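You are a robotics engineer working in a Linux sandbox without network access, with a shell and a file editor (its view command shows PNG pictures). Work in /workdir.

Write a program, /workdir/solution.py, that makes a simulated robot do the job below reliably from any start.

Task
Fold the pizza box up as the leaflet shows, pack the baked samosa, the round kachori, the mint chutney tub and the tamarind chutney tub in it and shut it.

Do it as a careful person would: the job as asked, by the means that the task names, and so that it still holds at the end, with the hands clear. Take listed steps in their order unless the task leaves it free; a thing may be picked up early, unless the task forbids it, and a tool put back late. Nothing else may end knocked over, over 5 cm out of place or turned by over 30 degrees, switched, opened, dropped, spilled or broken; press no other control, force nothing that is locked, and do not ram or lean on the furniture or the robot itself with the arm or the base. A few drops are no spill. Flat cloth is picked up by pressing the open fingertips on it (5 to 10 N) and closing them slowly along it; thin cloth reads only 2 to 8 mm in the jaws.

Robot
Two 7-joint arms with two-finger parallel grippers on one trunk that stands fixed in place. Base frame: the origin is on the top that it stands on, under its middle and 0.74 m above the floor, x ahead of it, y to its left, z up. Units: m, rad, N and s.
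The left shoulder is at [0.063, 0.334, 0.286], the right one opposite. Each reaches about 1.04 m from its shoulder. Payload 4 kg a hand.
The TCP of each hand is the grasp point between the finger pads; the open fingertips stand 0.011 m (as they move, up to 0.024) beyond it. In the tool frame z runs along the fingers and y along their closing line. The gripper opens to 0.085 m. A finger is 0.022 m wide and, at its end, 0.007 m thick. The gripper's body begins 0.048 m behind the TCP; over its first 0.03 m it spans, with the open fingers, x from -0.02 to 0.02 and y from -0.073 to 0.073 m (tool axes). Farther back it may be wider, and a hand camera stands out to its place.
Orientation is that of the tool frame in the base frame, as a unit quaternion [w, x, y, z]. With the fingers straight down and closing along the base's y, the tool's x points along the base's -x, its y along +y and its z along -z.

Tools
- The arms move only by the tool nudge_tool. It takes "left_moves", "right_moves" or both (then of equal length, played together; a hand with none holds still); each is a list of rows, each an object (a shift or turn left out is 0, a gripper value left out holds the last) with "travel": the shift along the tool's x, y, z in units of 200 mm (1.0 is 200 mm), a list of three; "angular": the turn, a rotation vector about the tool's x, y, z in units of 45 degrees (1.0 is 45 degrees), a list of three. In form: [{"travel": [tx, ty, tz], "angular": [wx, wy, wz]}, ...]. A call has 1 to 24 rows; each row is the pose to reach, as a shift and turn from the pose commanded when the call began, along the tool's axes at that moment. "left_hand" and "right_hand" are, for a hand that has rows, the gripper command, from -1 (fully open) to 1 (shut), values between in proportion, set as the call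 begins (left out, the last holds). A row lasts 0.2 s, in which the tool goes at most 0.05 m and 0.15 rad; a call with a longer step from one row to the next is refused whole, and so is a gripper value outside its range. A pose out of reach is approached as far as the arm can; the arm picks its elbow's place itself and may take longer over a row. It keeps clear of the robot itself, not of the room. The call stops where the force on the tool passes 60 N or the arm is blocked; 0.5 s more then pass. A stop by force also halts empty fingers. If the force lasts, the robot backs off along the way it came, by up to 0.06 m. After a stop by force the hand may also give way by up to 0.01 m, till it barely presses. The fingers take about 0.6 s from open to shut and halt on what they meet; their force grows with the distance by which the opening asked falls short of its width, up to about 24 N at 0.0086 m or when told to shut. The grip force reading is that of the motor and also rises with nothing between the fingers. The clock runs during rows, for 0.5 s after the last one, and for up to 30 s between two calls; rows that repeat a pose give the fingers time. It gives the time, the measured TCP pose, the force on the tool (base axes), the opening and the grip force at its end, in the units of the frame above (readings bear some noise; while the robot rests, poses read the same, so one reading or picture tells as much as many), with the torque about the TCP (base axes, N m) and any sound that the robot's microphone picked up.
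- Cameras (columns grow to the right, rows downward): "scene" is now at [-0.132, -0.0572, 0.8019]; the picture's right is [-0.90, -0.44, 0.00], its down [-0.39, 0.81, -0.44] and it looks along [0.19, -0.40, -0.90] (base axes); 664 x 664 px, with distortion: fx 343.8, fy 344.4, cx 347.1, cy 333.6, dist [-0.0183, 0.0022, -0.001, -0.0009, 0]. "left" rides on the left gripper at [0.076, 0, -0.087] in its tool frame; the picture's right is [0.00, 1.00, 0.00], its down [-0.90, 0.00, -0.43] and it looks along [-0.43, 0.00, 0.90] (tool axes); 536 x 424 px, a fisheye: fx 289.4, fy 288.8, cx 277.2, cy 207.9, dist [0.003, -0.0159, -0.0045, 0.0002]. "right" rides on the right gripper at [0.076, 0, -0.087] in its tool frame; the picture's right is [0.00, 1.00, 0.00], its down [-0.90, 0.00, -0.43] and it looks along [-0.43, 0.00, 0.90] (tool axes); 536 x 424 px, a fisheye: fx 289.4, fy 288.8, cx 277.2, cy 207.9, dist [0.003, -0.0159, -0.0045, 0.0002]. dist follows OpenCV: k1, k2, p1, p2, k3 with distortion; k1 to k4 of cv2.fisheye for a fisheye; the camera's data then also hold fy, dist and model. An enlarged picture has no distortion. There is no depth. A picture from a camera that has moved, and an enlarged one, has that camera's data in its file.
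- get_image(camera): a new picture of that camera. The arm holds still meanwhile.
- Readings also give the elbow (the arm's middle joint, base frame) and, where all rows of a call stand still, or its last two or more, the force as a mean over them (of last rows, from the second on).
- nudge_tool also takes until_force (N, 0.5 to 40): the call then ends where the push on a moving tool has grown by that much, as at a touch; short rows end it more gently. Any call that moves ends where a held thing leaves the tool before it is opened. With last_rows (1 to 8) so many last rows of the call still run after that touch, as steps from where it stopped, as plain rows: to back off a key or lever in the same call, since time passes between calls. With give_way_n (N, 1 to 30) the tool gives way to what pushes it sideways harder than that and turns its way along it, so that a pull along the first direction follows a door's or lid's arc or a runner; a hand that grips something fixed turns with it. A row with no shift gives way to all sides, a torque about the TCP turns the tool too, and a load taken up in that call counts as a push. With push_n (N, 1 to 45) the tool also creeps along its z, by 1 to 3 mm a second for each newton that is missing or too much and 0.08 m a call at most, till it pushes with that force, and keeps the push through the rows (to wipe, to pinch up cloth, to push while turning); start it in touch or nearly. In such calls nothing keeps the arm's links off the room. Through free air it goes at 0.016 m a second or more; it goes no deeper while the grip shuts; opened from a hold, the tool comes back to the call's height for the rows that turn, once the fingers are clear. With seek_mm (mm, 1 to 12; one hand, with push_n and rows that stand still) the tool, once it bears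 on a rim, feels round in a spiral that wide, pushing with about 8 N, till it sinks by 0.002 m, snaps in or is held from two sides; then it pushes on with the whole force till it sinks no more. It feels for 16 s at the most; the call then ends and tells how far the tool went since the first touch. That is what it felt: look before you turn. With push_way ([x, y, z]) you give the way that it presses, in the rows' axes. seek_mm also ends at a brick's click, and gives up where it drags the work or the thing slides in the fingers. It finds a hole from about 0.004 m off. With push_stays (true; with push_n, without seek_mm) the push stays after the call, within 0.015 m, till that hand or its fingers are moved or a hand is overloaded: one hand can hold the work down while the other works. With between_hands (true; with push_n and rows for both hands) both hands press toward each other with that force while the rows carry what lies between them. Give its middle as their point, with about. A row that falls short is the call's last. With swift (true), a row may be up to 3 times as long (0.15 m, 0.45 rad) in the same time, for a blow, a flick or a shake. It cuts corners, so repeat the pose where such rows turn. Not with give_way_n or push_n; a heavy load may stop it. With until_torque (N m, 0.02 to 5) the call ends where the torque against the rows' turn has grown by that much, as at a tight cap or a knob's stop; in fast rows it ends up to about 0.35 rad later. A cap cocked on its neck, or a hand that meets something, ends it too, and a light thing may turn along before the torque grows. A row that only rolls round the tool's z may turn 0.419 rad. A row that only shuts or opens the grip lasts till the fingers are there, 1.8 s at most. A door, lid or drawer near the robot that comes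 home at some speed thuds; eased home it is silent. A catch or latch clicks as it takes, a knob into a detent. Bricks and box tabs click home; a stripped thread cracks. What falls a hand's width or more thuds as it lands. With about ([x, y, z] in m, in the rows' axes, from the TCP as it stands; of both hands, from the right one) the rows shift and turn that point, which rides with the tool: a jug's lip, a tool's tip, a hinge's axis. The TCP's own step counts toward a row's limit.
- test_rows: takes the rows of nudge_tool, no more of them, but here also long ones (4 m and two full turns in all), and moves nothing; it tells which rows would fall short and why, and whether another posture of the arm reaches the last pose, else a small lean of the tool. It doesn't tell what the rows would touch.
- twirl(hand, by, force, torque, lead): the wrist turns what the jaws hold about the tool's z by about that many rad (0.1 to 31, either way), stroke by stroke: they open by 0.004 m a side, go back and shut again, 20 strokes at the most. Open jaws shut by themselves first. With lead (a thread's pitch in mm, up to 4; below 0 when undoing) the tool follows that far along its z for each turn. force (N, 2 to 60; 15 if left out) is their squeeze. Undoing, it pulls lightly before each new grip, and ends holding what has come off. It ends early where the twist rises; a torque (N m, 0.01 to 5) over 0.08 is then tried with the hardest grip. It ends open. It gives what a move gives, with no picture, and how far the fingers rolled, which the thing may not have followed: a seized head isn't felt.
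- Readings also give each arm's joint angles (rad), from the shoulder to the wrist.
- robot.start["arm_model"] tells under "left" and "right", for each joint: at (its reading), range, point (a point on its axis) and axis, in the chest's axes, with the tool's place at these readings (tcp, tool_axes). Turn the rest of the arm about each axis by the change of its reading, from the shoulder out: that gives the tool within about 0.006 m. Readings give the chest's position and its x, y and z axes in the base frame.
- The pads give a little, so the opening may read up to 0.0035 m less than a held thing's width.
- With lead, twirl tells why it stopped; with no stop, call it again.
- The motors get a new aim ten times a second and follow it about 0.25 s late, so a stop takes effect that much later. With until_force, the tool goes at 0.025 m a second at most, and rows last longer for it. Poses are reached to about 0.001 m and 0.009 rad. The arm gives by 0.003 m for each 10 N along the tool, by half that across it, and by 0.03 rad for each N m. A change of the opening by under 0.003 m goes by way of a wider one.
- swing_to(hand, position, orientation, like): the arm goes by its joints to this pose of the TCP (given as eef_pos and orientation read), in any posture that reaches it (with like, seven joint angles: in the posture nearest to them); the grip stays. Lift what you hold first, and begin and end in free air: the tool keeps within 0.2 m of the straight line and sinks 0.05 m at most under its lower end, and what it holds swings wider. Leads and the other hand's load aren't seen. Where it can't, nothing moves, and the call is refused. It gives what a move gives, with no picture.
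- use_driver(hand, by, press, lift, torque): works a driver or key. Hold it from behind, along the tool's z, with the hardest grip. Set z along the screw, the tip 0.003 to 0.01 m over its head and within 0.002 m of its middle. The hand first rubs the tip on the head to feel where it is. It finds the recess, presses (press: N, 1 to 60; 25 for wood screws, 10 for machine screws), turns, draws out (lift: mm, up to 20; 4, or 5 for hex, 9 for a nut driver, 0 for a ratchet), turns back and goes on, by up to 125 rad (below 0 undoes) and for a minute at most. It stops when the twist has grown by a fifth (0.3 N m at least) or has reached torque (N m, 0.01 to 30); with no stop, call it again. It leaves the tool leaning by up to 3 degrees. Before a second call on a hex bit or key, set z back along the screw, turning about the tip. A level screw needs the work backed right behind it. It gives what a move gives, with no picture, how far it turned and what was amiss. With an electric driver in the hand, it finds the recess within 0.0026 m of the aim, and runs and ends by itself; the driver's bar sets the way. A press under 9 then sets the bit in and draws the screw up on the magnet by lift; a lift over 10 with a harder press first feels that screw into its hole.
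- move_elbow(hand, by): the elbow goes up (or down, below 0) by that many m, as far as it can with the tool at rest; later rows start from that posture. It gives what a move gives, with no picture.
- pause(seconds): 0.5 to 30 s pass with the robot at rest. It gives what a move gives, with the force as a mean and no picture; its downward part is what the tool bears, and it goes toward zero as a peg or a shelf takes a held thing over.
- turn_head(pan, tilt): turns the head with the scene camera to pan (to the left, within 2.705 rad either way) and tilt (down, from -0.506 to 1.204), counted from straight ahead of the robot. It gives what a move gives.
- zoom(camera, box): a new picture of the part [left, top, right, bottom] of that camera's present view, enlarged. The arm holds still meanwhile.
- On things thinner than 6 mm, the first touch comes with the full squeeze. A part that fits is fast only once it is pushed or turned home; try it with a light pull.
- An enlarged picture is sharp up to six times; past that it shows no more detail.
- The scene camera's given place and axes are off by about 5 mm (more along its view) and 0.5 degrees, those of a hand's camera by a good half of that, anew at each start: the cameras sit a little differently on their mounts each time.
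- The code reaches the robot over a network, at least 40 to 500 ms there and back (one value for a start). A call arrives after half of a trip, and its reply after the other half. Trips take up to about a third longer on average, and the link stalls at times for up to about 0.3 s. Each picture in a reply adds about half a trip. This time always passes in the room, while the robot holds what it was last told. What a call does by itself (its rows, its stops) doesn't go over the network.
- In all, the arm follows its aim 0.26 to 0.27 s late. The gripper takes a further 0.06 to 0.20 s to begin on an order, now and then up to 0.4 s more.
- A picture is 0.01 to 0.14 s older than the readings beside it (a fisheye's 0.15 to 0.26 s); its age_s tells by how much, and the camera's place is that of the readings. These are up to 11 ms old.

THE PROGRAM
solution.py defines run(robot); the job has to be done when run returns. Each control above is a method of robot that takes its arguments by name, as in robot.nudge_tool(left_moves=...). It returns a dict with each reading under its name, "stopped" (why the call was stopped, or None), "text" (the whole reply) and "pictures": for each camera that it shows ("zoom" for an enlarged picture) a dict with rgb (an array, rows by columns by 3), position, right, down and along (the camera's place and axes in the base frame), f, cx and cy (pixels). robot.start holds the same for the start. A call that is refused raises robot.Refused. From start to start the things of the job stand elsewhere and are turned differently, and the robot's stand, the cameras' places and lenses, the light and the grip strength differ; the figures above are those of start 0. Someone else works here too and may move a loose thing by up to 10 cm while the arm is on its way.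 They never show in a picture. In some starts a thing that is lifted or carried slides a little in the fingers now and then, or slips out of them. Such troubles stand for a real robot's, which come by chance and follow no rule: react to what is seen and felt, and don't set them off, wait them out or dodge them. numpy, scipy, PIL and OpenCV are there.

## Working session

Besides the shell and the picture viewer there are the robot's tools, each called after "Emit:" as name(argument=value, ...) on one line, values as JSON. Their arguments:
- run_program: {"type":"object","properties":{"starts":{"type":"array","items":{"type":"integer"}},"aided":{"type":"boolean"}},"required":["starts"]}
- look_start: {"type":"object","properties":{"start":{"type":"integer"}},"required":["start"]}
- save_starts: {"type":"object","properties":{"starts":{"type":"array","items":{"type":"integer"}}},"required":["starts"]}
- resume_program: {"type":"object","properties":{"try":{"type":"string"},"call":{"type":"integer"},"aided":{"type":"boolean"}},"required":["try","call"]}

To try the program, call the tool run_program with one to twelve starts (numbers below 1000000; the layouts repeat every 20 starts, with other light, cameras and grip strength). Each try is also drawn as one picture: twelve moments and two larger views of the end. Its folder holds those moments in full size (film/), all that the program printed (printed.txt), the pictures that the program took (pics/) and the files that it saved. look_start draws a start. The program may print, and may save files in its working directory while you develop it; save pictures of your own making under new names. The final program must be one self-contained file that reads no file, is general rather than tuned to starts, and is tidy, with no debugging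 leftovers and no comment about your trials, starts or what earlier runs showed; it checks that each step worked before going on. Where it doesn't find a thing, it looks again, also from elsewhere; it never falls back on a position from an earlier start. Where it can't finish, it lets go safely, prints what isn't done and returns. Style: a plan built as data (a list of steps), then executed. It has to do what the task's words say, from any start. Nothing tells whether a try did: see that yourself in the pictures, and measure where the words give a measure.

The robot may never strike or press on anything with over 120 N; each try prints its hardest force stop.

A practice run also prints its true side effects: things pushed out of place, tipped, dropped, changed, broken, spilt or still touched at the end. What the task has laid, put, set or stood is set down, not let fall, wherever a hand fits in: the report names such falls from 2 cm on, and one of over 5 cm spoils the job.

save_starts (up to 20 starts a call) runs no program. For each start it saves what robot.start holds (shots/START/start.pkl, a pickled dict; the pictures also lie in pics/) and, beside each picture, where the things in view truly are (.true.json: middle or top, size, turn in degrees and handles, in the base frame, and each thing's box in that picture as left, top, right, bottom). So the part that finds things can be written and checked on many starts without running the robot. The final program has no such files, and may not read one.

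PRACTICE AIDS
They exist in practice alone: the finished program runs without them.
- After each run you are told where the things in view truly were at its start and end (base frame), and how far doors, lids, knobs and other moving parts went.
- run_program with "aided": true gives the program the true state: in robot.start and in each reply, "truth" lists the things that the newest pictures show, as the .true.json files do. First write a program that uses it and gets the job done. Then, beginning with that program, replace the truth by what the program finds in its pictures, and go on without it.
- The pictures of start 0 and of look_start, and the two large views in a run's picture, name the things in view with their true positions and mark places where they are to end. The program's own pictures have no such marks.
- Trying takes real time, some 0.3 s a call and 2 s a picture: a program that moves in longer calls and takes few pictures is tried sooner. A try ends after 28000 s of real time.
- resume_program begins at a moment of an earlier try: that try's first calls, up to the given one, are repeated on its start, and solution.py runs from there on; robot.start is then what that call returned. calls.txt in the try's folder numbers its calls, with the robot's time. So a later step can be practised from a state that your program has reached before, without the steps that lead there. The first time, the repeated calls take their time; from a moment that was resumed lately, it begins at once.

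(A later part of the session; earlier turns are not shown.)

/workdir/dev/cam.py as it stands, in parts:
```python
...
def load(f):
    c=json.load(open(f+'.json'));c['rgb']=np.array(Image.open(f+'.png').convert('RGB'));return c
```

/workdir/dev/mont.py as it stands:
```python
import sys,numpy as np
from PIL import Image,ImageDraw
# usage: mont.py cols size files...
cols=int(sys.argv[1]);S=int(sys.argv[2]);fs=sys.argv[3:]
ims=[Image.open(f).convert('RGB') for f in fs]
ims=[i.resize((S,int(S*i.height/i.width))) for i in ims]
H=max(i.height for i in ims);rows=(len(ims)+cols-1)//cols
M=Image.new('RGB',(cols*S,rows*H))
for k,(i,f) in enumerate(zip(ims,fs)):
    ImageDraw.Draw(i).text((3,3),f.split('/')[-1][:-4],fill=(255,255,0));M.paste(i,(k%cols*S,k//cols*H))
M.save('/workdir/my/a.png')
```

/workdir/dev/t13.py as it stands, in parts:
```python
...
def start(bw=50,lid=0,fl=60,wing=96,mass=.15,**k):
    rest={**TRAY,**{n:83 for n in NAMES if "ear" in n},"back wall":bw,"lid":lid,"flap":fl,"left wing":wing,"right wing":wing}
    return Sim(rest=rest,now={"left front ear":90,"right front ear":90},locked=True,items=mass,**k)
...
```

```bash
cd /workdir; cat dev/sim.py; cat runs/034_start23/printed.txt | tail -70
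```

```text
# my own rough MuJoCo model of the card and two floating hands, for trying out strokes
import glob, numpy as np, mujoco, cv2
from scipy.spatial import ConvexHull
S = {}
exec("".join(open(f).read() for f in sorted(glob.glob('/workdir/dev/src/[0-2]*.py'))), S)
globals().update({k: v for k, v in S.items() if not k.startswith('__')})
np.set_printoptions(precision=3, suppress=True, linewidth=200)
def s(v): return " ".join("%.6g" % x for x in np.ravel(v))
def quat(P):
    x, y, z, w = Rotation.from_matrix(P[:3, :3]).as_quat(); return s([w, x, y, z])
NAMES = [n for n in PANELS if n != "floor"]
def brief(n): return "".join(w[0] for w in n.split()) if n != "flap" else "fl"
ITEMS = dict(a=(0.028, 0.0135), b=(0.028, 0.013), c=(0.024, 0.016), d=(0.024, 0.016))
TAB = .052
SOFT = [.005, .95, .99]
def make(mu, pad_mu, fixed, items, edge):
    assets = []
    def mesh(name, v): assets.append(f'<mesh name="{name}" vertex="{s(v)}"/>'); return f'type="mesh" mesh="{name}"'
    def body(n):
        p = PANELS[n]; v = [(x, y, z) for x, y in p.outline for z in (-CARD / 2, CARD / 2)]
        o = p.outline
        if len(o) == 4 and abs(o[0, 1] - o[1, 1]) < 1e-9: g = f'type="box" pos="{s(list((o.min(0)+o.max(0))/2)+[0])}" size="{s(list((o.max(0)-o.min(0))/2)+[CARD/2])}"'
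        else: g = mesh(brief(n), v)
        j = ('' if fixed == 2 else '<freejoint name="box"/>') if n == "floor" else f'<joint name="{n}" axis="0 -1 0" range="-172 172" armature="{2e-5 if "ear" in n else 6e-5}" damping="{.001 if "ear" in n else .004}" solreflimit=".004 1" solreffriction=".004 1" solimpfriction=".99 .999 .001"/>'
        x = ("".join(f'<geom name="tab {k}" type="box" pos="{(TAB+.048)/2} {y} 0" size="{(TAB-.048)/2} .017 .0015" mass="1e-5" contype="4" conaffinity="0" friction="{mu}"/>' for k, y in (("a", .05), ("b", -.05))) if n == "inner wall" else
             f'<geom name="slot plate" type="box" pos="0 {-.0878+.04} 0" size=".08 .04 .0015" mass="1e-5" contype="0" conaffinity="4" friction="{mu}"/>' if n == "floor" else "")
        j += x
        return (f'<body name="{n}" pos="{s(p.crease[:3,3])}" quat="{quat(p.crease)}">{j}<geom name="{n}" {g} density="{170*(250 if n=="floor" and fixed else 1)}" friction="{mu}" {'contype="0" conaffinity="0"' if fixed == 2 and ("back" in n or "wing" in n or n in ("lid", "flap")) else ""}/>'
                + "".join(body(c) for c in PANELS if PANELS[c].parent == n) + '</body>')
    hands = acts = eq = ""
    for h in HANDS:
        fing = ""
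        for sg, t in ((1, "p"), (-1, "m")):
            fol = [(x, sg * y, z) for x in (-.0115, .0115) for y, z in ((.004, -.020), (.009, -.020), (.004, -.040), (.018, -.035), (.012, -.066), (.040, -.046), (.040, -.062))]
            fing += f'''<body name="{h}{t}"><joint name="{h}{t}y" type="slide" axis="0 {sg} 0" armature="1" damping="250"/><joint name="{h}{t}z" type="slide" axis="0 0 1" armature="1"/>
              <geom name="{h}{t}pad" class="h" type="box" size=".011 .00375 .01875" pos="0 {sg*.00375} -.01875" priority="1" friction="{pad_mu}"/>
              <geom name="{h}{t}fol" class="h" {mesh(h+t, fol)}/><geom name="{h}{t}cou" class="h" type="box" size=".0135 .008 .02" pos="0 {sg*.036} -.078"/></body>'''
            acts += f'<position name="{h}{t}y" joint="{h}{t}y" kp="5600" forcerange="-24 24"/><position name="{h}{t}z" joint="{h}{t}z" kp="50000" kv="300"/>'
        eq += f'<joint joint1="{h}py" joint2="{h}my" solref=".004 1"/>'
        js = "".join(f'<joint name="{h}{i}" type="slide" axis="{s(np.eye(3)[i])}" frictionloss="1.0" armature="3" solimpfriction=".99 .999 .001"/>' for i in range(3)) + "".join(f'<joint name="{h}{3+i}" axis="{s(np.eye(3)[2-i])}" armature=".03"/>' for i in range(3))
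        acts += "".join(f'<position name="{h}{i}" joint="{h}{i}" kp="{2100 if i<3 else 33}" kv="{160 if i<3 else 2}"/>' for i in range(6))
        hands += f'''<body name="{h}0" gravcomp="1">{js}<inertial pos="0 0 0" mass=".01" diaginertia="1e-5 1e-5 1e-5"/><body name="{h}" quat="{quat(DOWN)}">
          <geom name="{h}body" class="h" type="box" size=".03 .0375 .04" pos="0 0 -.088"/><geom name="{h}wrist" class="h" type="box" size=".04 .04 .08" pos="0 0 -.2"/>
          <geom name="{h}cam" class="h" type="box" size=".014 .02 .015" pos=".076 0 -.1"/>{fing}</body></body>'''
    food = "".join(f'<body name="{n}" pos="{.035*(1 if i%2 else -1)} {.035*(1 if i//2 else -1)} {z+.0031}"><freejoint/><geom name="{n}" type="box" size="{r*.85} {r*.85} {z}" mass="{items/4}" friction=".6"/></body>' for i, (n, (r, z)) in enumerate(ITEMS.items())) if items else ""
    box = body("floor")
    return f'''<mujoco><option timestep=".001" integrator="implicitfast" cone="elliptic" impratio="10"/>
    <default><geom solref="{SOFT[0]} 1" solimp="{SOFT[1]} {SOFT[2]} .001"/><default class="h"><geom mass="1e-4" contype="2" conaffinity="1" friction=".5"/></default></default>
    <asset>{"".join(assets)}</asset><worldbody><geom name="table" type="plane" size="1 1 .1" friction=".38" priority="2"/>{box}{food}{hands}</worldbody>
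    <contact>{"".join(f'<exclude body1="floor" body2="{n}"/>' for n in PANELS if PANELS[n].parent == "floor")}</contact><equality>{eq}</equality><actuator>{acts}</actuator></mujoco>'''

class Sim:
    def __init__(m_, rest={}, mu=0.5, pad_mu=0.8, fixed=False, items=0, err=0.0, seed=0, My=0.2, band=0.008, now={}, locked=False, edge=None):
        self = m_
        self.m = m = mujoco.MjModel.from_xml_string(make(mu, pad_mu, fixed, items, edge)); self.d = d = mujoco.MjData(m)
        self.rng = np.random.default_rng(seed); self.err = err
        self.J = np.array([m.joint(n).id for n in NAMES]); self.Q = m.jnt_qposadr[self.J]
        self.My = np.array([My / 4 if "ear" in n else My for n in NAMES])
        m.dof_frictionloss[m.jnt_dofadr[self.J]] = band * self.My / 0.2
        self.rest = np.array([rest.get(n, 0.) for n in NAMES])
        self.peak = np.where(self.rest != 0, np.sign(self.rest) * (abs(self.rest) / .53 + 10), 20.)
        d.qpos[self.Q] = np.radians([now.get(n, r) for n, r in zip(NAMES, self.rest)])
        self.locked = locked; self.aim = {}; self.width = {}; self.film = []; self.t = 0; self.fmax = 0; self.bias = {h: np.zeros(3) for h in HANDS}
        self.A = {h: [m.actuator(f"{h}{i}").id for i in range(6)] for h in HANDS}
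        self.HQ = {h: [m.joint(f"{h}{i}").qposadr[0] for i in range(6)] for h in HANDS}
        self.G = {h: [m.actuator(f"{h}{t}").id for t in ("py", "my", "pz", "mz")] for h in HANDS}
        self.GQ = {h: [m.joint(f"{h}{t}").qposadr[0] for t in ("py", "my", "pz", "mz")] for h in HANDS}
        self.put("left", shift(-.5, 0, .5) @ DOWN, 0); self.put("right", shift(.5, 0, .5) @ DOWN, 0)
    def six(self, h, P, near=None):
        e = Rotation.from_matrix(P[:3, :3] @ DOWN[:3, :3]).as_euler("ZYX")
        if near is not None: e[0] = near[3] + (e[0] - near[3] + np.pi) % (2 * np.pi) - np.pi
        return np.r_[P[:3, 3], e]
    def put(self, h, P, w):
        d = self.d; d.qpos[self.HQ[h]] = d.ctrl[self.A[h]] = self.six(h, P); self.aim[h] = P; self.width[h] = w
        d.qpos[self.GQ[h]] = d.ctrl[self.G[h]] = [w / 2, w / 2, tip_length(w), tip_length(w)]; self.bias[h] = np.zeros(3); self.crease(); mujoco.mj_forward(self.m, d)
    def crease(self):
        m, d = self.m, self.d; a = np.degrees(d.qpos[self.Q])
        k = self.My / np.maximum(abs(self.peak - self.rest), 20)
        fwd = (abs(a) > abs(self.peak)) & (abs(k * (a - self.rest)) > self.My)
        self.peak = np.where(fwd, a, self.peak); self.rest = np.where(fwd, np.sign(a) * np.minimum(.53 * (abs(a) - 10), abs(a) - 20), self.rest)
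        back = ~fwd & (abs(k * (a - self.rest)) > self.My * 1.001)
        self.rest = np.where(back, a - np.sign(a - self.rest) * self.My / k, self.rest)
        m.jnt_stiffness[self.J] = np.degrees(self.My / np.maximum(abs(self.peak - self.rest), 20)); m.qpos_spring[self.Q] = np.radians(self.rest)
        if not self.locked and abs(a[0] - 90) < 6 and abs(a[:3].sum() - 270) < 12:
            tip = place(inv(self.body("floor")) @ self.body("inner wall"), (0.049, 0, 0))
            if abs(tip[1] + .0898) < .002: self.locked = True
        if self.locked: m.jnt_stiffness[self.J[:3]] = 10; m.qpos_spring[self.Q[:3]] = np.pi / 2
    def body(self, n):
        b = self.d.body(n); return frame(b.xmat.reshape(3, 3), b.xpos)
    def pose(self, h): return self.body(h)
    def opening(self, h): return self.d.qpos[self.GQ[h][:2]].sum()
    def force(self, h):
        f = np.zeros(3); c6 = np.zeros(6)
        for i, c in enumerate(self.d.contact):
            for g, sg in ((c.geom1, -1), (c.geom2, 1)):
                if self.m.geom(g).name.startswith(h) and " " not in self.m.geom(g).name:
                    mujoco.mj_contactForce(self.m, self.d, i, c6); f += sg * c.frame.reshape(3, 3).T @ c6[:3]
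        return f
    def touching(self, least=1.0):
        out = {}; c6 = np.zeros(6)
        for i, c in enumerate(self.d.contact):
            mujoco.mj_contactForce(self.m, self.d, i, c6); k = "/".join(brief(n) if " " in n else n for n in (self.m.geom(c.geom1).name, self.m.geom(c.geom2).name))
            out[k] = out.get(k, 0) + c6[0]
        return " ".join(f"{k}:{v:.0f}" for k, v in out.items() if v > least)
    @property
    def angles(self): return dict(zip(NAMES, np.degrees(self.d.qpos[self.Q])))
    def box(self): return Box(self.body("floor") @ shift(z=-CARD / 2), self.angles)
    def both(self, paths, widths={}, stride=0.046, after=0.3):
        rows = {h: through(self.aim[h], p, stride) for h, p in paths.items()}; d = self.d
        self.width.update(widths)
        for h in rows: self.bias[h] = 0.6 * self.bias[h] + 0.8 * self.rng.normal(0, self.err, 3)
        for i in range(max(map(len, rows.values())) + 1):
            a = {h: d.ctrl[self.A[h]].copy() for h in rows}; last = i == max(map(len, rows.values()))
            b = {h: self.six(h, shift(*self.bias[h]) @ r[min(i, len(r) - 1)], a[h]) for h, r in rows.items()}
            n = int(after * 100) if last else 20
            for k in range(n):
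                for h in rows: d.ctrl[self.A[h]] = a[h] + (b[h] - a[h]) * (k + 1) / n
                for h in HANDS:
                    w = self.width[h]; g = d.ctrl[self.G[h][0]]; g += np.clip((w / 2 if w > 0 else -.005) - g, -.0007, .0007)
                    o = max(self.opening(h), 0); d.ctrl[self.G[h]] = [max(g, 0) if o < .001 else g] * 2 + [tip_length(o)] * 2
                self.crease(); mujoco.mj_step(self.m, d, 10)
            self.fmax = max([self.fmax] + [norm(self.force(h)) for h in rows])
        for h, r in rows.items(): self.aim[h] = r[-1]
    def go(self, h, poses, width=None, stride=0.046, after=0.3): self.both({h: poses}, {} if width is None else {h: width}, stride, after)
    def text(self, only=None): return " ".join(f"{brief(n)}={a:.0f}" for n, a in self.angles.items() if abs(a) > 1.5 and (only is None or brief(n) in only.split())) + " LOCK" * self.locked
    def note(self, tag, h=None, only=None):
        print(tag, self.text(only), *(["F", self.force(h).round(1)] if h else []), "|", self.touching()); self.snap(tag)
    def snap(self, tag):
        m, d = self.m, self.d; faces = []
        for g in range(1, m.ngeom):
            if m.geom_type[g] == 6: v = np.array([(x, y, z) for x in (-1, 1) for y in (-1, 1) for z in (-1, 1)]) * m.geom_size[g]
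            else: i = m.geom_dataid[g]; v = m.mesh_vert[m.mesh_vertadr[i]:m.mesh_vertadr[i] + m.mesh_vertnum[i]]
            n = m.geom(g).name
            faces.append((v @ d.geom_xmat[g].reshape(3, 3).T + d.geom_xpos[g], (0, 0, 200) if "ear" in n else (0, 150, 0) if "wing" in n else (200, 0, 200) if "side" in n else (0, 90, 160) if n in PANELS else (200, 120, 0) if n.startswith("left") else (60, 60, 60)))
        self.film.append((tag, faces))
    def save(self, views=((90, 0),), centre=(0, 0, .05), span=.3, size=330, cols=4):
        ims = []
        for tag, faces in self.film:
            for az, el in views:
                r, u = np.array([cos(az), sin(az), 0]), np.array([-sin(az) * sin(el), cos(az) * sin(el), cos(el)])
                im = np.full((size, size, 3), 255, np.uint8)
                for v, col in faces:
                    p = np.c_[(v - centre) @ r, -(v - centre) @ u] / span * size + size / 2
                    cv2.polylines(im, [cv2.convexHull((p * 16).astype(np.int32))], True, col, 1, cv2.LINE_AA, 4)
                cv2.putText(im, str(tag), (3, 12), 0, .45, (0, 0, 0)); im[-1] = im[:, -1] = 128; ims.append(im)
        ims += [ims[0] * 0 + 255] * (-len(ims) % cols)
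        cv2.imwrite('/workdir/my/a.png', np.vstack([np.hstack(ims[i:i + cols]) for i in range(0, len(ims), cols)]))
def poker(spot, lean=0, stoop=0, flip=1):
    return (spot @ rx(lean) @ ry(-stoop) @ shift(PAD_HALF, PAD_THICK * np.sign(lean), tip_length(0)) @ rz(90 + 90 * flip) @ DOWN)
def back_face(crease, u, z, width, lean=0, stoop=0, flip=1):
    return (crease @ shift(u, 0, z) @ rx(lean) @ ry(-stoop) @ shift(width / 2 + PAD_THICK, PAD_HALF * np.sign(lean), tip_length(width)) @ rz(90 * flip) @ DOWN)
B0 = Box(np.eye(4))
220s floor: fw=89 wt=96 iw=64 rs=90 rfe=92 rbe=82 ls=90 lfe=90 lbe=82 | off [ 0. -1.] 0.0 tilt 0 F [ 0.2 18.1  8.4] H 43.4 w 0.0 
222s -26 13: fw=89 wt=84 iw=81 rs=90 rfe=92 rbe=82 ls=90 lfe=90 lbe=82 | off [ 0. -6.] -1.0 tilt 0 F [ 0.9 17.   0.6] H 39.4 w 0.0 
223s -20 17: fw=89 wt=73 iw=100 rs=90 rfe=92 rbe=82 ls=90 lfe=90 lbe=81 | off [ 0. -7.] -1.0 tilt 0 F [ 0.6 16.5 -2.6] H 39.5 w 0.0 
224s -14 20: fw=90 wt=70 iw=110 rs=90 rfe=92 rbe=82 ls=90 lfe=90 lbe=81 | off [-1. -7.] -1.0 tilt 0 F [ 1.1 18.5 -4. ] H 40.2 w 0.0 
225s -8 22: fw=90 wt=70 iw=110 rs=90 rfe=92 rbe=82 ls=90 lfe=90 lbe=81 | off [ -1. -10.] -1.0 tilt 0 F [ 1.4 23.6 -8.2] H 37.4 w 0.0 
227s -2 23: fw=90 wt=70 iw=110 rs=90 rfe=92 rbe=82 ls=90 lfe=90 lbe=81 | off [ -2. -15.] -1.0 tilt 0 F [ 0.1 28.7 -9.7] H 34.5 w 0.0 
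228s 4 23: fw=90 wt=70 iw=110 rs=90 rfe=92 rbe=82 ls=90 lfe=90 lbe=81 | off [ -2. -20.] -1.0 tilt 0 F [ 1.4 29.2 -8.5] H 36.1 w 0.0 
230s back: fw=90 wt=75 iw=104 rs=90 rfe=92 rbe=82 ls=90 lfe=90 lbe=81 | off [ -2. -16.] -1.0 tilt 0 F [-0.1 -0.2 -0.4] H 39.6 w 0.0 
231s released: fw=90 wt=75 iw=104 rs=90 rfe=92 rbe=82 ls=90 lfe=90 lbe=81 | off [ -2. -16.] -1.0 tilt 0 F [ 0.3  0.1 -0.2] H 38.2 w 0.0 
233s free: fw=90 wt=75 iw=104 rs=90 rfe=92 rbe=82 ls=90 lfe=90 lbe=81 | off [-3. -6.] -1.0 tilt 0 F [-0.4  0.4  0.1] H -0.5 w 0.0 
-- carry_box
244s carried: fw=90 wt=75 iw=104 rs=90 rfe=92 rbe=82 ls=90 lfe=90 lbe=81 | off [-4.  0.] 0.0 tilt 0 F [ 0.  -0.2 -0.7] H -0.2 w 0.04 
-- raise_lid
  team ('left', (0.04, 0, 0, 1)) holder [ 0.    -0.029  0.005] [-0.01 -0.26  0.97] cpu 1.0
266s caught: fw=90 wt=76 iw=103 rs=90 rfe=92 rbe=82 ls=90 lfe=90 lbe=81 | off [0. 0.] 0.0 tilt 0 F [ 2.3 12.   6.2] H 42.2 w 0.0003 0.2765 0.0053 -0.0025 
268s lifting: fw=90 wt=76 iw=103 l=8 rs=90 rfe=92 rbe=82 ls=90 lfe=90 lbe=81 | off [ 0. -1.] 0.0 tilt 0 F [ 0.2  0.7 -0.6] H 42.9 w 0.0003 
270s up: fw=90 wt=76 iw=103 l=8 rs=90 rfe=92 rbe=82 ls=90 lfe=90 lbe=81 | off [ 0. -1.] 0.0 tilt 0 F [-0.1 -0.7  0. ] H 42.5 w 0.0003 
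273s released: fw=90 wt=76 iw=103 l=8 rs=90 rfe=92 rbe=82 ls=90 lfe=90 lbe=81 | off [ 0. -1.] 0.0 tilt 0 F [ 0.2 -1.7  0.5] H 41.9 w 0.0003 
275s unrocked: fw=90 wt=76 iw=103 l=8 rs=90 rfe=92 rbe=82 ls=90 lfe=90 lbe=81 | off [0. 0.] 0.0 tilt 0 F [-0.3 -0.6  0.5] H 0.3 w 0.0003 
  team ('left', (-0.01, 0, 0, 1)) holder [-0.008  0.226  0.027] [-0.64  0.27  0.72] cpu 3.3
293s rocked: fw=90 wt=76 iw=103 bw=-3 l=4 rs=90 rfe=92 rbe=82 ls=90 lfe=90 lbe=81 | off [0.     0.3507] 0.0 tilt 0 F [ 0.3 -0.7 -0.6] H 42.5 w 0.0003 
297s caught: fw=90 wt=76 iw=103 bw=-3 l=4 rs=90 rfe=92 rbe=82 rw=2 ls=90 lfe=90 lbe=81 | off [0.     0.3507] 0.0 tilt 0 F [15.1 -2.6 -0.6] H 42.6 w 0.0003 0.041 0.0126 -0.0045 
299s scrubbed: fw=90 wt=76 iw=103 bw=-3 l=3 rs=90 rfe=92 rbe=82 rw=10 ls=90 lfe=90 lbe=81 | off [0.     0.3507] 0.0 tilt 0 F [ 0.7  0.5 -0.5] H 42.3 w 0.0003 
302s lifted: fw=90 wt=76 iw=103 bw=-3 l=3 rs=90 rfe=92 rbe=82 rw=64 ls=90 lfe=90 lbe=81 | off [0.     0.3507] 0.0 tilt 0 F [ 4.5 -1.1 -1.2] H 42.6 w 0.0003 
311s crushed: fw=90 wt=76 iw=103 bw=-3 l=3 rs=90 rfe=92 rbe=82 rw=172 ls=90 lfe=90 lbe=81 | off [0.     0.3507] 0.0 tilt 1 F [-1.7  3.4 12.8] H 42.3 w 0.0003 
314s released: fw=90 wt=76 iw=103 bw=-3 l=3 rs=90 rfe=92 rbe=82 rw=101 ls=90 lfe=90 lbe=81 | off [0.     0.3507] 0.0 tilt 1 F [0.3 0.  0.4] H 41.4 w 0.0003 
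318s unrocked: fw=90 wt=76 iw=103 bw=-2 l=6 rs=90 rfe=92 rbe=82 rw=101 ls=90 lfe=90 lbe=81 | off [0.     0.3507] 0.0 tilt 1 F [0.1 0.3 0. ] H 0.2 w 0.0003 
  team ('left', (0.01, 0, 0, 1)) holder [-0.007  0.231  0.017] [ 0.73 -0.05  0.68] cpu 1.0
338s rocked: fw=90 wt=76 iw=103 bw=-3 l=2 rs=90 rfe=92 rbe=82 rw=101 ls=90 lfe=90 lbe=81 | off [ 0.     -0.0601] 0.0 tilt 1 F [0.7 0.1 0.1] H 41.4 w 0.0003 
341s caught: fw=90 wt=76 iw=103 bw=-3 l=2 rs=90 rfe=92 rbe=82 rw=101 ls=90 lfe=90 lbe=81 | off [ 0.     -0.0601] 0.0 tilt 1 F [-18.8   1.5   8.9] H 41.8 w 0.0003 0.0435 0.0104 -0.0045 
FAILED the left hand did not arrive: stopped in row 9 (left hand): the force on the tool passed its limit at 60 N (the readings are from after the stop); the commanded pose is now the measured one
349s end: fw=90 wt=76 iw=103 bw=-2 l=5 rs=90 rfe=92 rbe=82 rw=101 ls=90 lfe=90 lbe=81 lw=5 | off [ 2.     -1.0601] 0.0 tilt 1 F [0.1 0.5 0.1] H 0.1 w 0.0 
```

View /workdir/my/leaf.png

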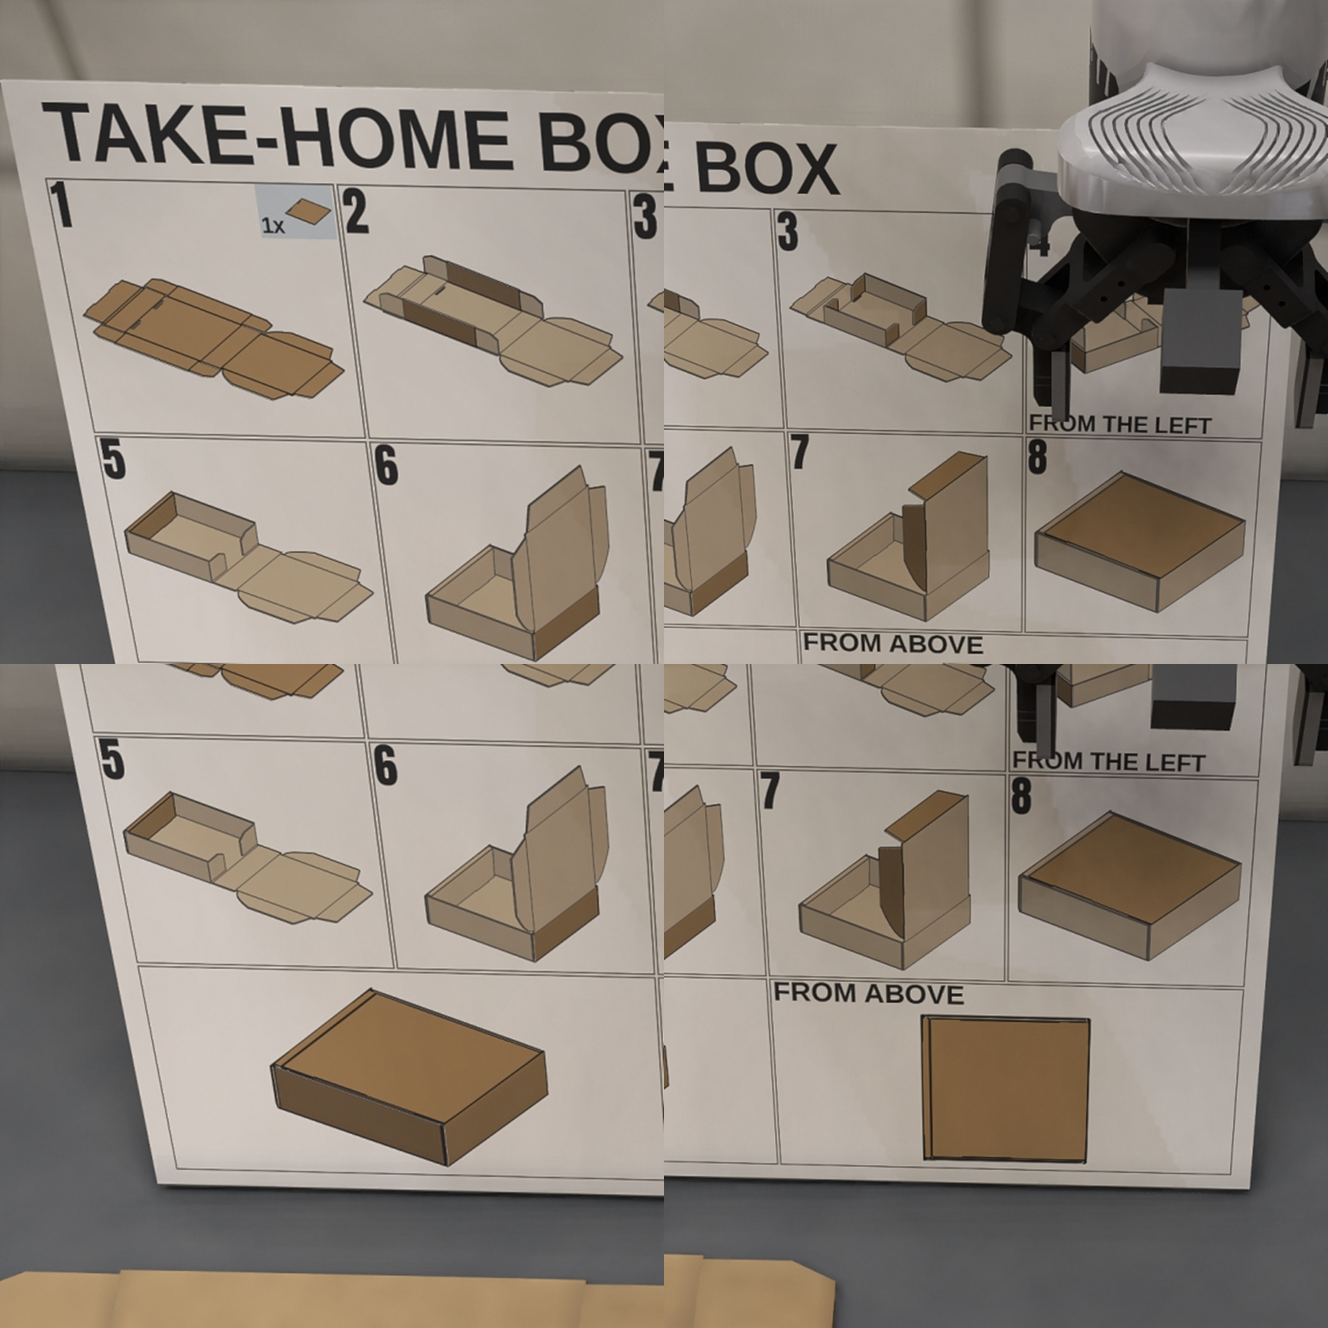

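```bash
cd /workdir; ls shots/0/pics; python3 dev/mont.py 4 480 shots/{0,1,2,3,6,11,14,18}/pics/*scene.png; cat dev/cam.py; python3 - <<'E'
import pickle,numpy as np
for s in range(20):
    d=pickle.load(open(f'/workdir/shots/{s}/start.pkl','rb'))
    print(s,np.round(d['left_eef_pos'],2),np.round(d['right_eef_pos'],2),np.round(d['head pan, tilt'],2),np.round(d['pictures']['scene']['position'],2),np.round(d['chest position'],3))
E
```

```text
000_left.json
000_left.png
000_left.true.json
000_right.json
000_right.png
000_right.true.json
000_scene.json
000_scene.png
000_scene.true.json
import json,numpy as np,cv2
from PIL import Image
def proj(c,P):
    d=np.asarray(P,float)-np.array(c['position']);v=np.stack([d@c['right'],d@c['down'],d@c['along']],-1)
    k=c.get('dist')
    if k is None:
        return np.stack([c['cx']+c['f']*v[...,0]/v[...,2],c['cy']+c['f']*v[...,1]/v[...,2]],-1)
    if len(k)==4:
        r=np.hypot(v[...,0],v[...,1])+1e-12;th=np.arctan2(r,v[...,2])
        td=th*(1+k[0]*th**2+k[1]*th**4+k[2]*th**6+k[3]*th**8)
        return np.stack([c['cx']+c['f']*v[...,0]*td/r,c['cy']+c['fy']*v[...,1]*td/r],-1)
    x,y=v[...,0]/v[...,2],v[...,1]/v[...,2];r2=x*x+y*y;g=1+k[0]*r2+k[1]*r2**2+k[4]*r2**3
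    return np.stack([c['cx']+c['f']*(x*g+2*k[2]*x*y+k[3]*(r2+2*x*x)),c['cy']+c['fy']*(y*g+k[2]*(r2+2*y*y)+2*k[3]*x*y)],-1)
def load(f):
    c=json.load(open(f+'.json'));c['rgb']=np.array(Image.open(f+'.png').convert('RGB'));return c
0 [ 0.54 -0.05  0.33] [ 0.5  -0.55  0.25] [-1.12  1.12] [-0.13 -0.06  0.8 ] [-0.     0.     0.286]
1 [ 0.37 -0.04  0.28] [ 0.39 -0.55  0.31] [-0.67  1.2 ] [-0.12 -0.04  0.8 ] [ 0.    -0.     0.286]
2 [ 0.38 -0.    0.25] [ 0.4  -0.51  0.32] [-0.23  1.2 ] [-0.1  -0.01  0.8 ] [ 0.    -0.     0.286]
3 [0.53 0.39 0.3 ] [ 0.38 -0.01  0.27] [-0.08  1.22] [-0.1  -0.    0.79] [-0.     0.     0.286]
4 [ 0.54 -0.03  0.28] [ 0.49 -0.48  0.28] [-0.34  1.11] [-0.1  -0.02  0.8 ] [-0.     0.     0.286]
5 [ 0.45 -0.08  0.34] [ 0.06 -0.8   0.28] [-0.94  0.99] [-0.12 -0.06  0.81] [-0.     0.     0.286]
6 [ 0.37 -0.05  0.24] [ 0.4  -0.58  0.29] [-0.94  1.13] [-0.12 -0.05  0.8 ] [-0.    -0.     0.286]
7 [0.4  0.24 0.31] [ 0.45 -0.1   0.23] [-0.13  1.  ] [-0.09 -0.01  0.81] [-0.    -0.     0.286]
8 [ 0.37 -0.05  0.34] [ 0.44 -0.61  0.29] [-0.61  1.08] [-0.11 -0.04  0.8 ] [-0.     0.     0.286]
9 [ 0.54 -0.07  0.31] [ 0.44 -0.61  0.26] [-0.61  0.83] [-0.09 -0.05  0.82] [-0.     0.     0.286]
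10 [ 0.54 -0.07  0.32] [ 0.41 -0.63  0.31] [-0.69  0.96] [-0.1  -0.05  0.81] [-0.    -0.     0.286]
11 [0.55 0.46 0.27] [ 0.46 -0.03  0.24] [0.04 1.11] [-0.1  0.   0.8] [-0.     0.     0.286]
12 [ 0.54 -0.01  0.31] [ 0.48 -0.58  0.26] [-0.86  1.08] [-0.12 -0.05  0.8 ] [0.    0.    0.286]
13 [0.45 0.08 0.27] [ 0.47 -0.34  0.26] [-0.13  1.04] [-0.09 -0.01  0.81] [-0.    -0.     0.286]
14 [ 0.54 -0.06  0.32] [ 0.49 -0.54  0.29] [-1.21  0.96] [-0.13 -0.07  0.81] [0.    0.    0.286]
15 [ 0.37 -0.05  0.24] [ 0.44 -0.5   0.3 ] [-0.82  1.15] [-0.12 -0.04  0.8 ] [-0.    -0.     0.286]
16 [ 0.54 -0.05  0.3 ] [ 0.44 -0.59  0.32] [-0.83  0.95] [-0.11 -0.06  0.81] [0.    0.    0.286]
17 [ 0.37 -0.05  0.27] [ 0.43 -0.47  0.31] [-0.82  1.15] [-0.12 -0.04  0.8 ] [-0.    -0.     0.286]
18 [ 0.38 -0.02  0.28] [ 0.43 -0.49  0.26] [-0.03  1.2 ] [-0.1 -0.   0.8] [-0.     0.     0.286]
19 [ 0.46 -0.    0.25] [ 0.42 -0.48  0.28] [-0.65  1.17] [-0.11 -0.04  0.8 ] [ 0.    -0.     0.286]
```

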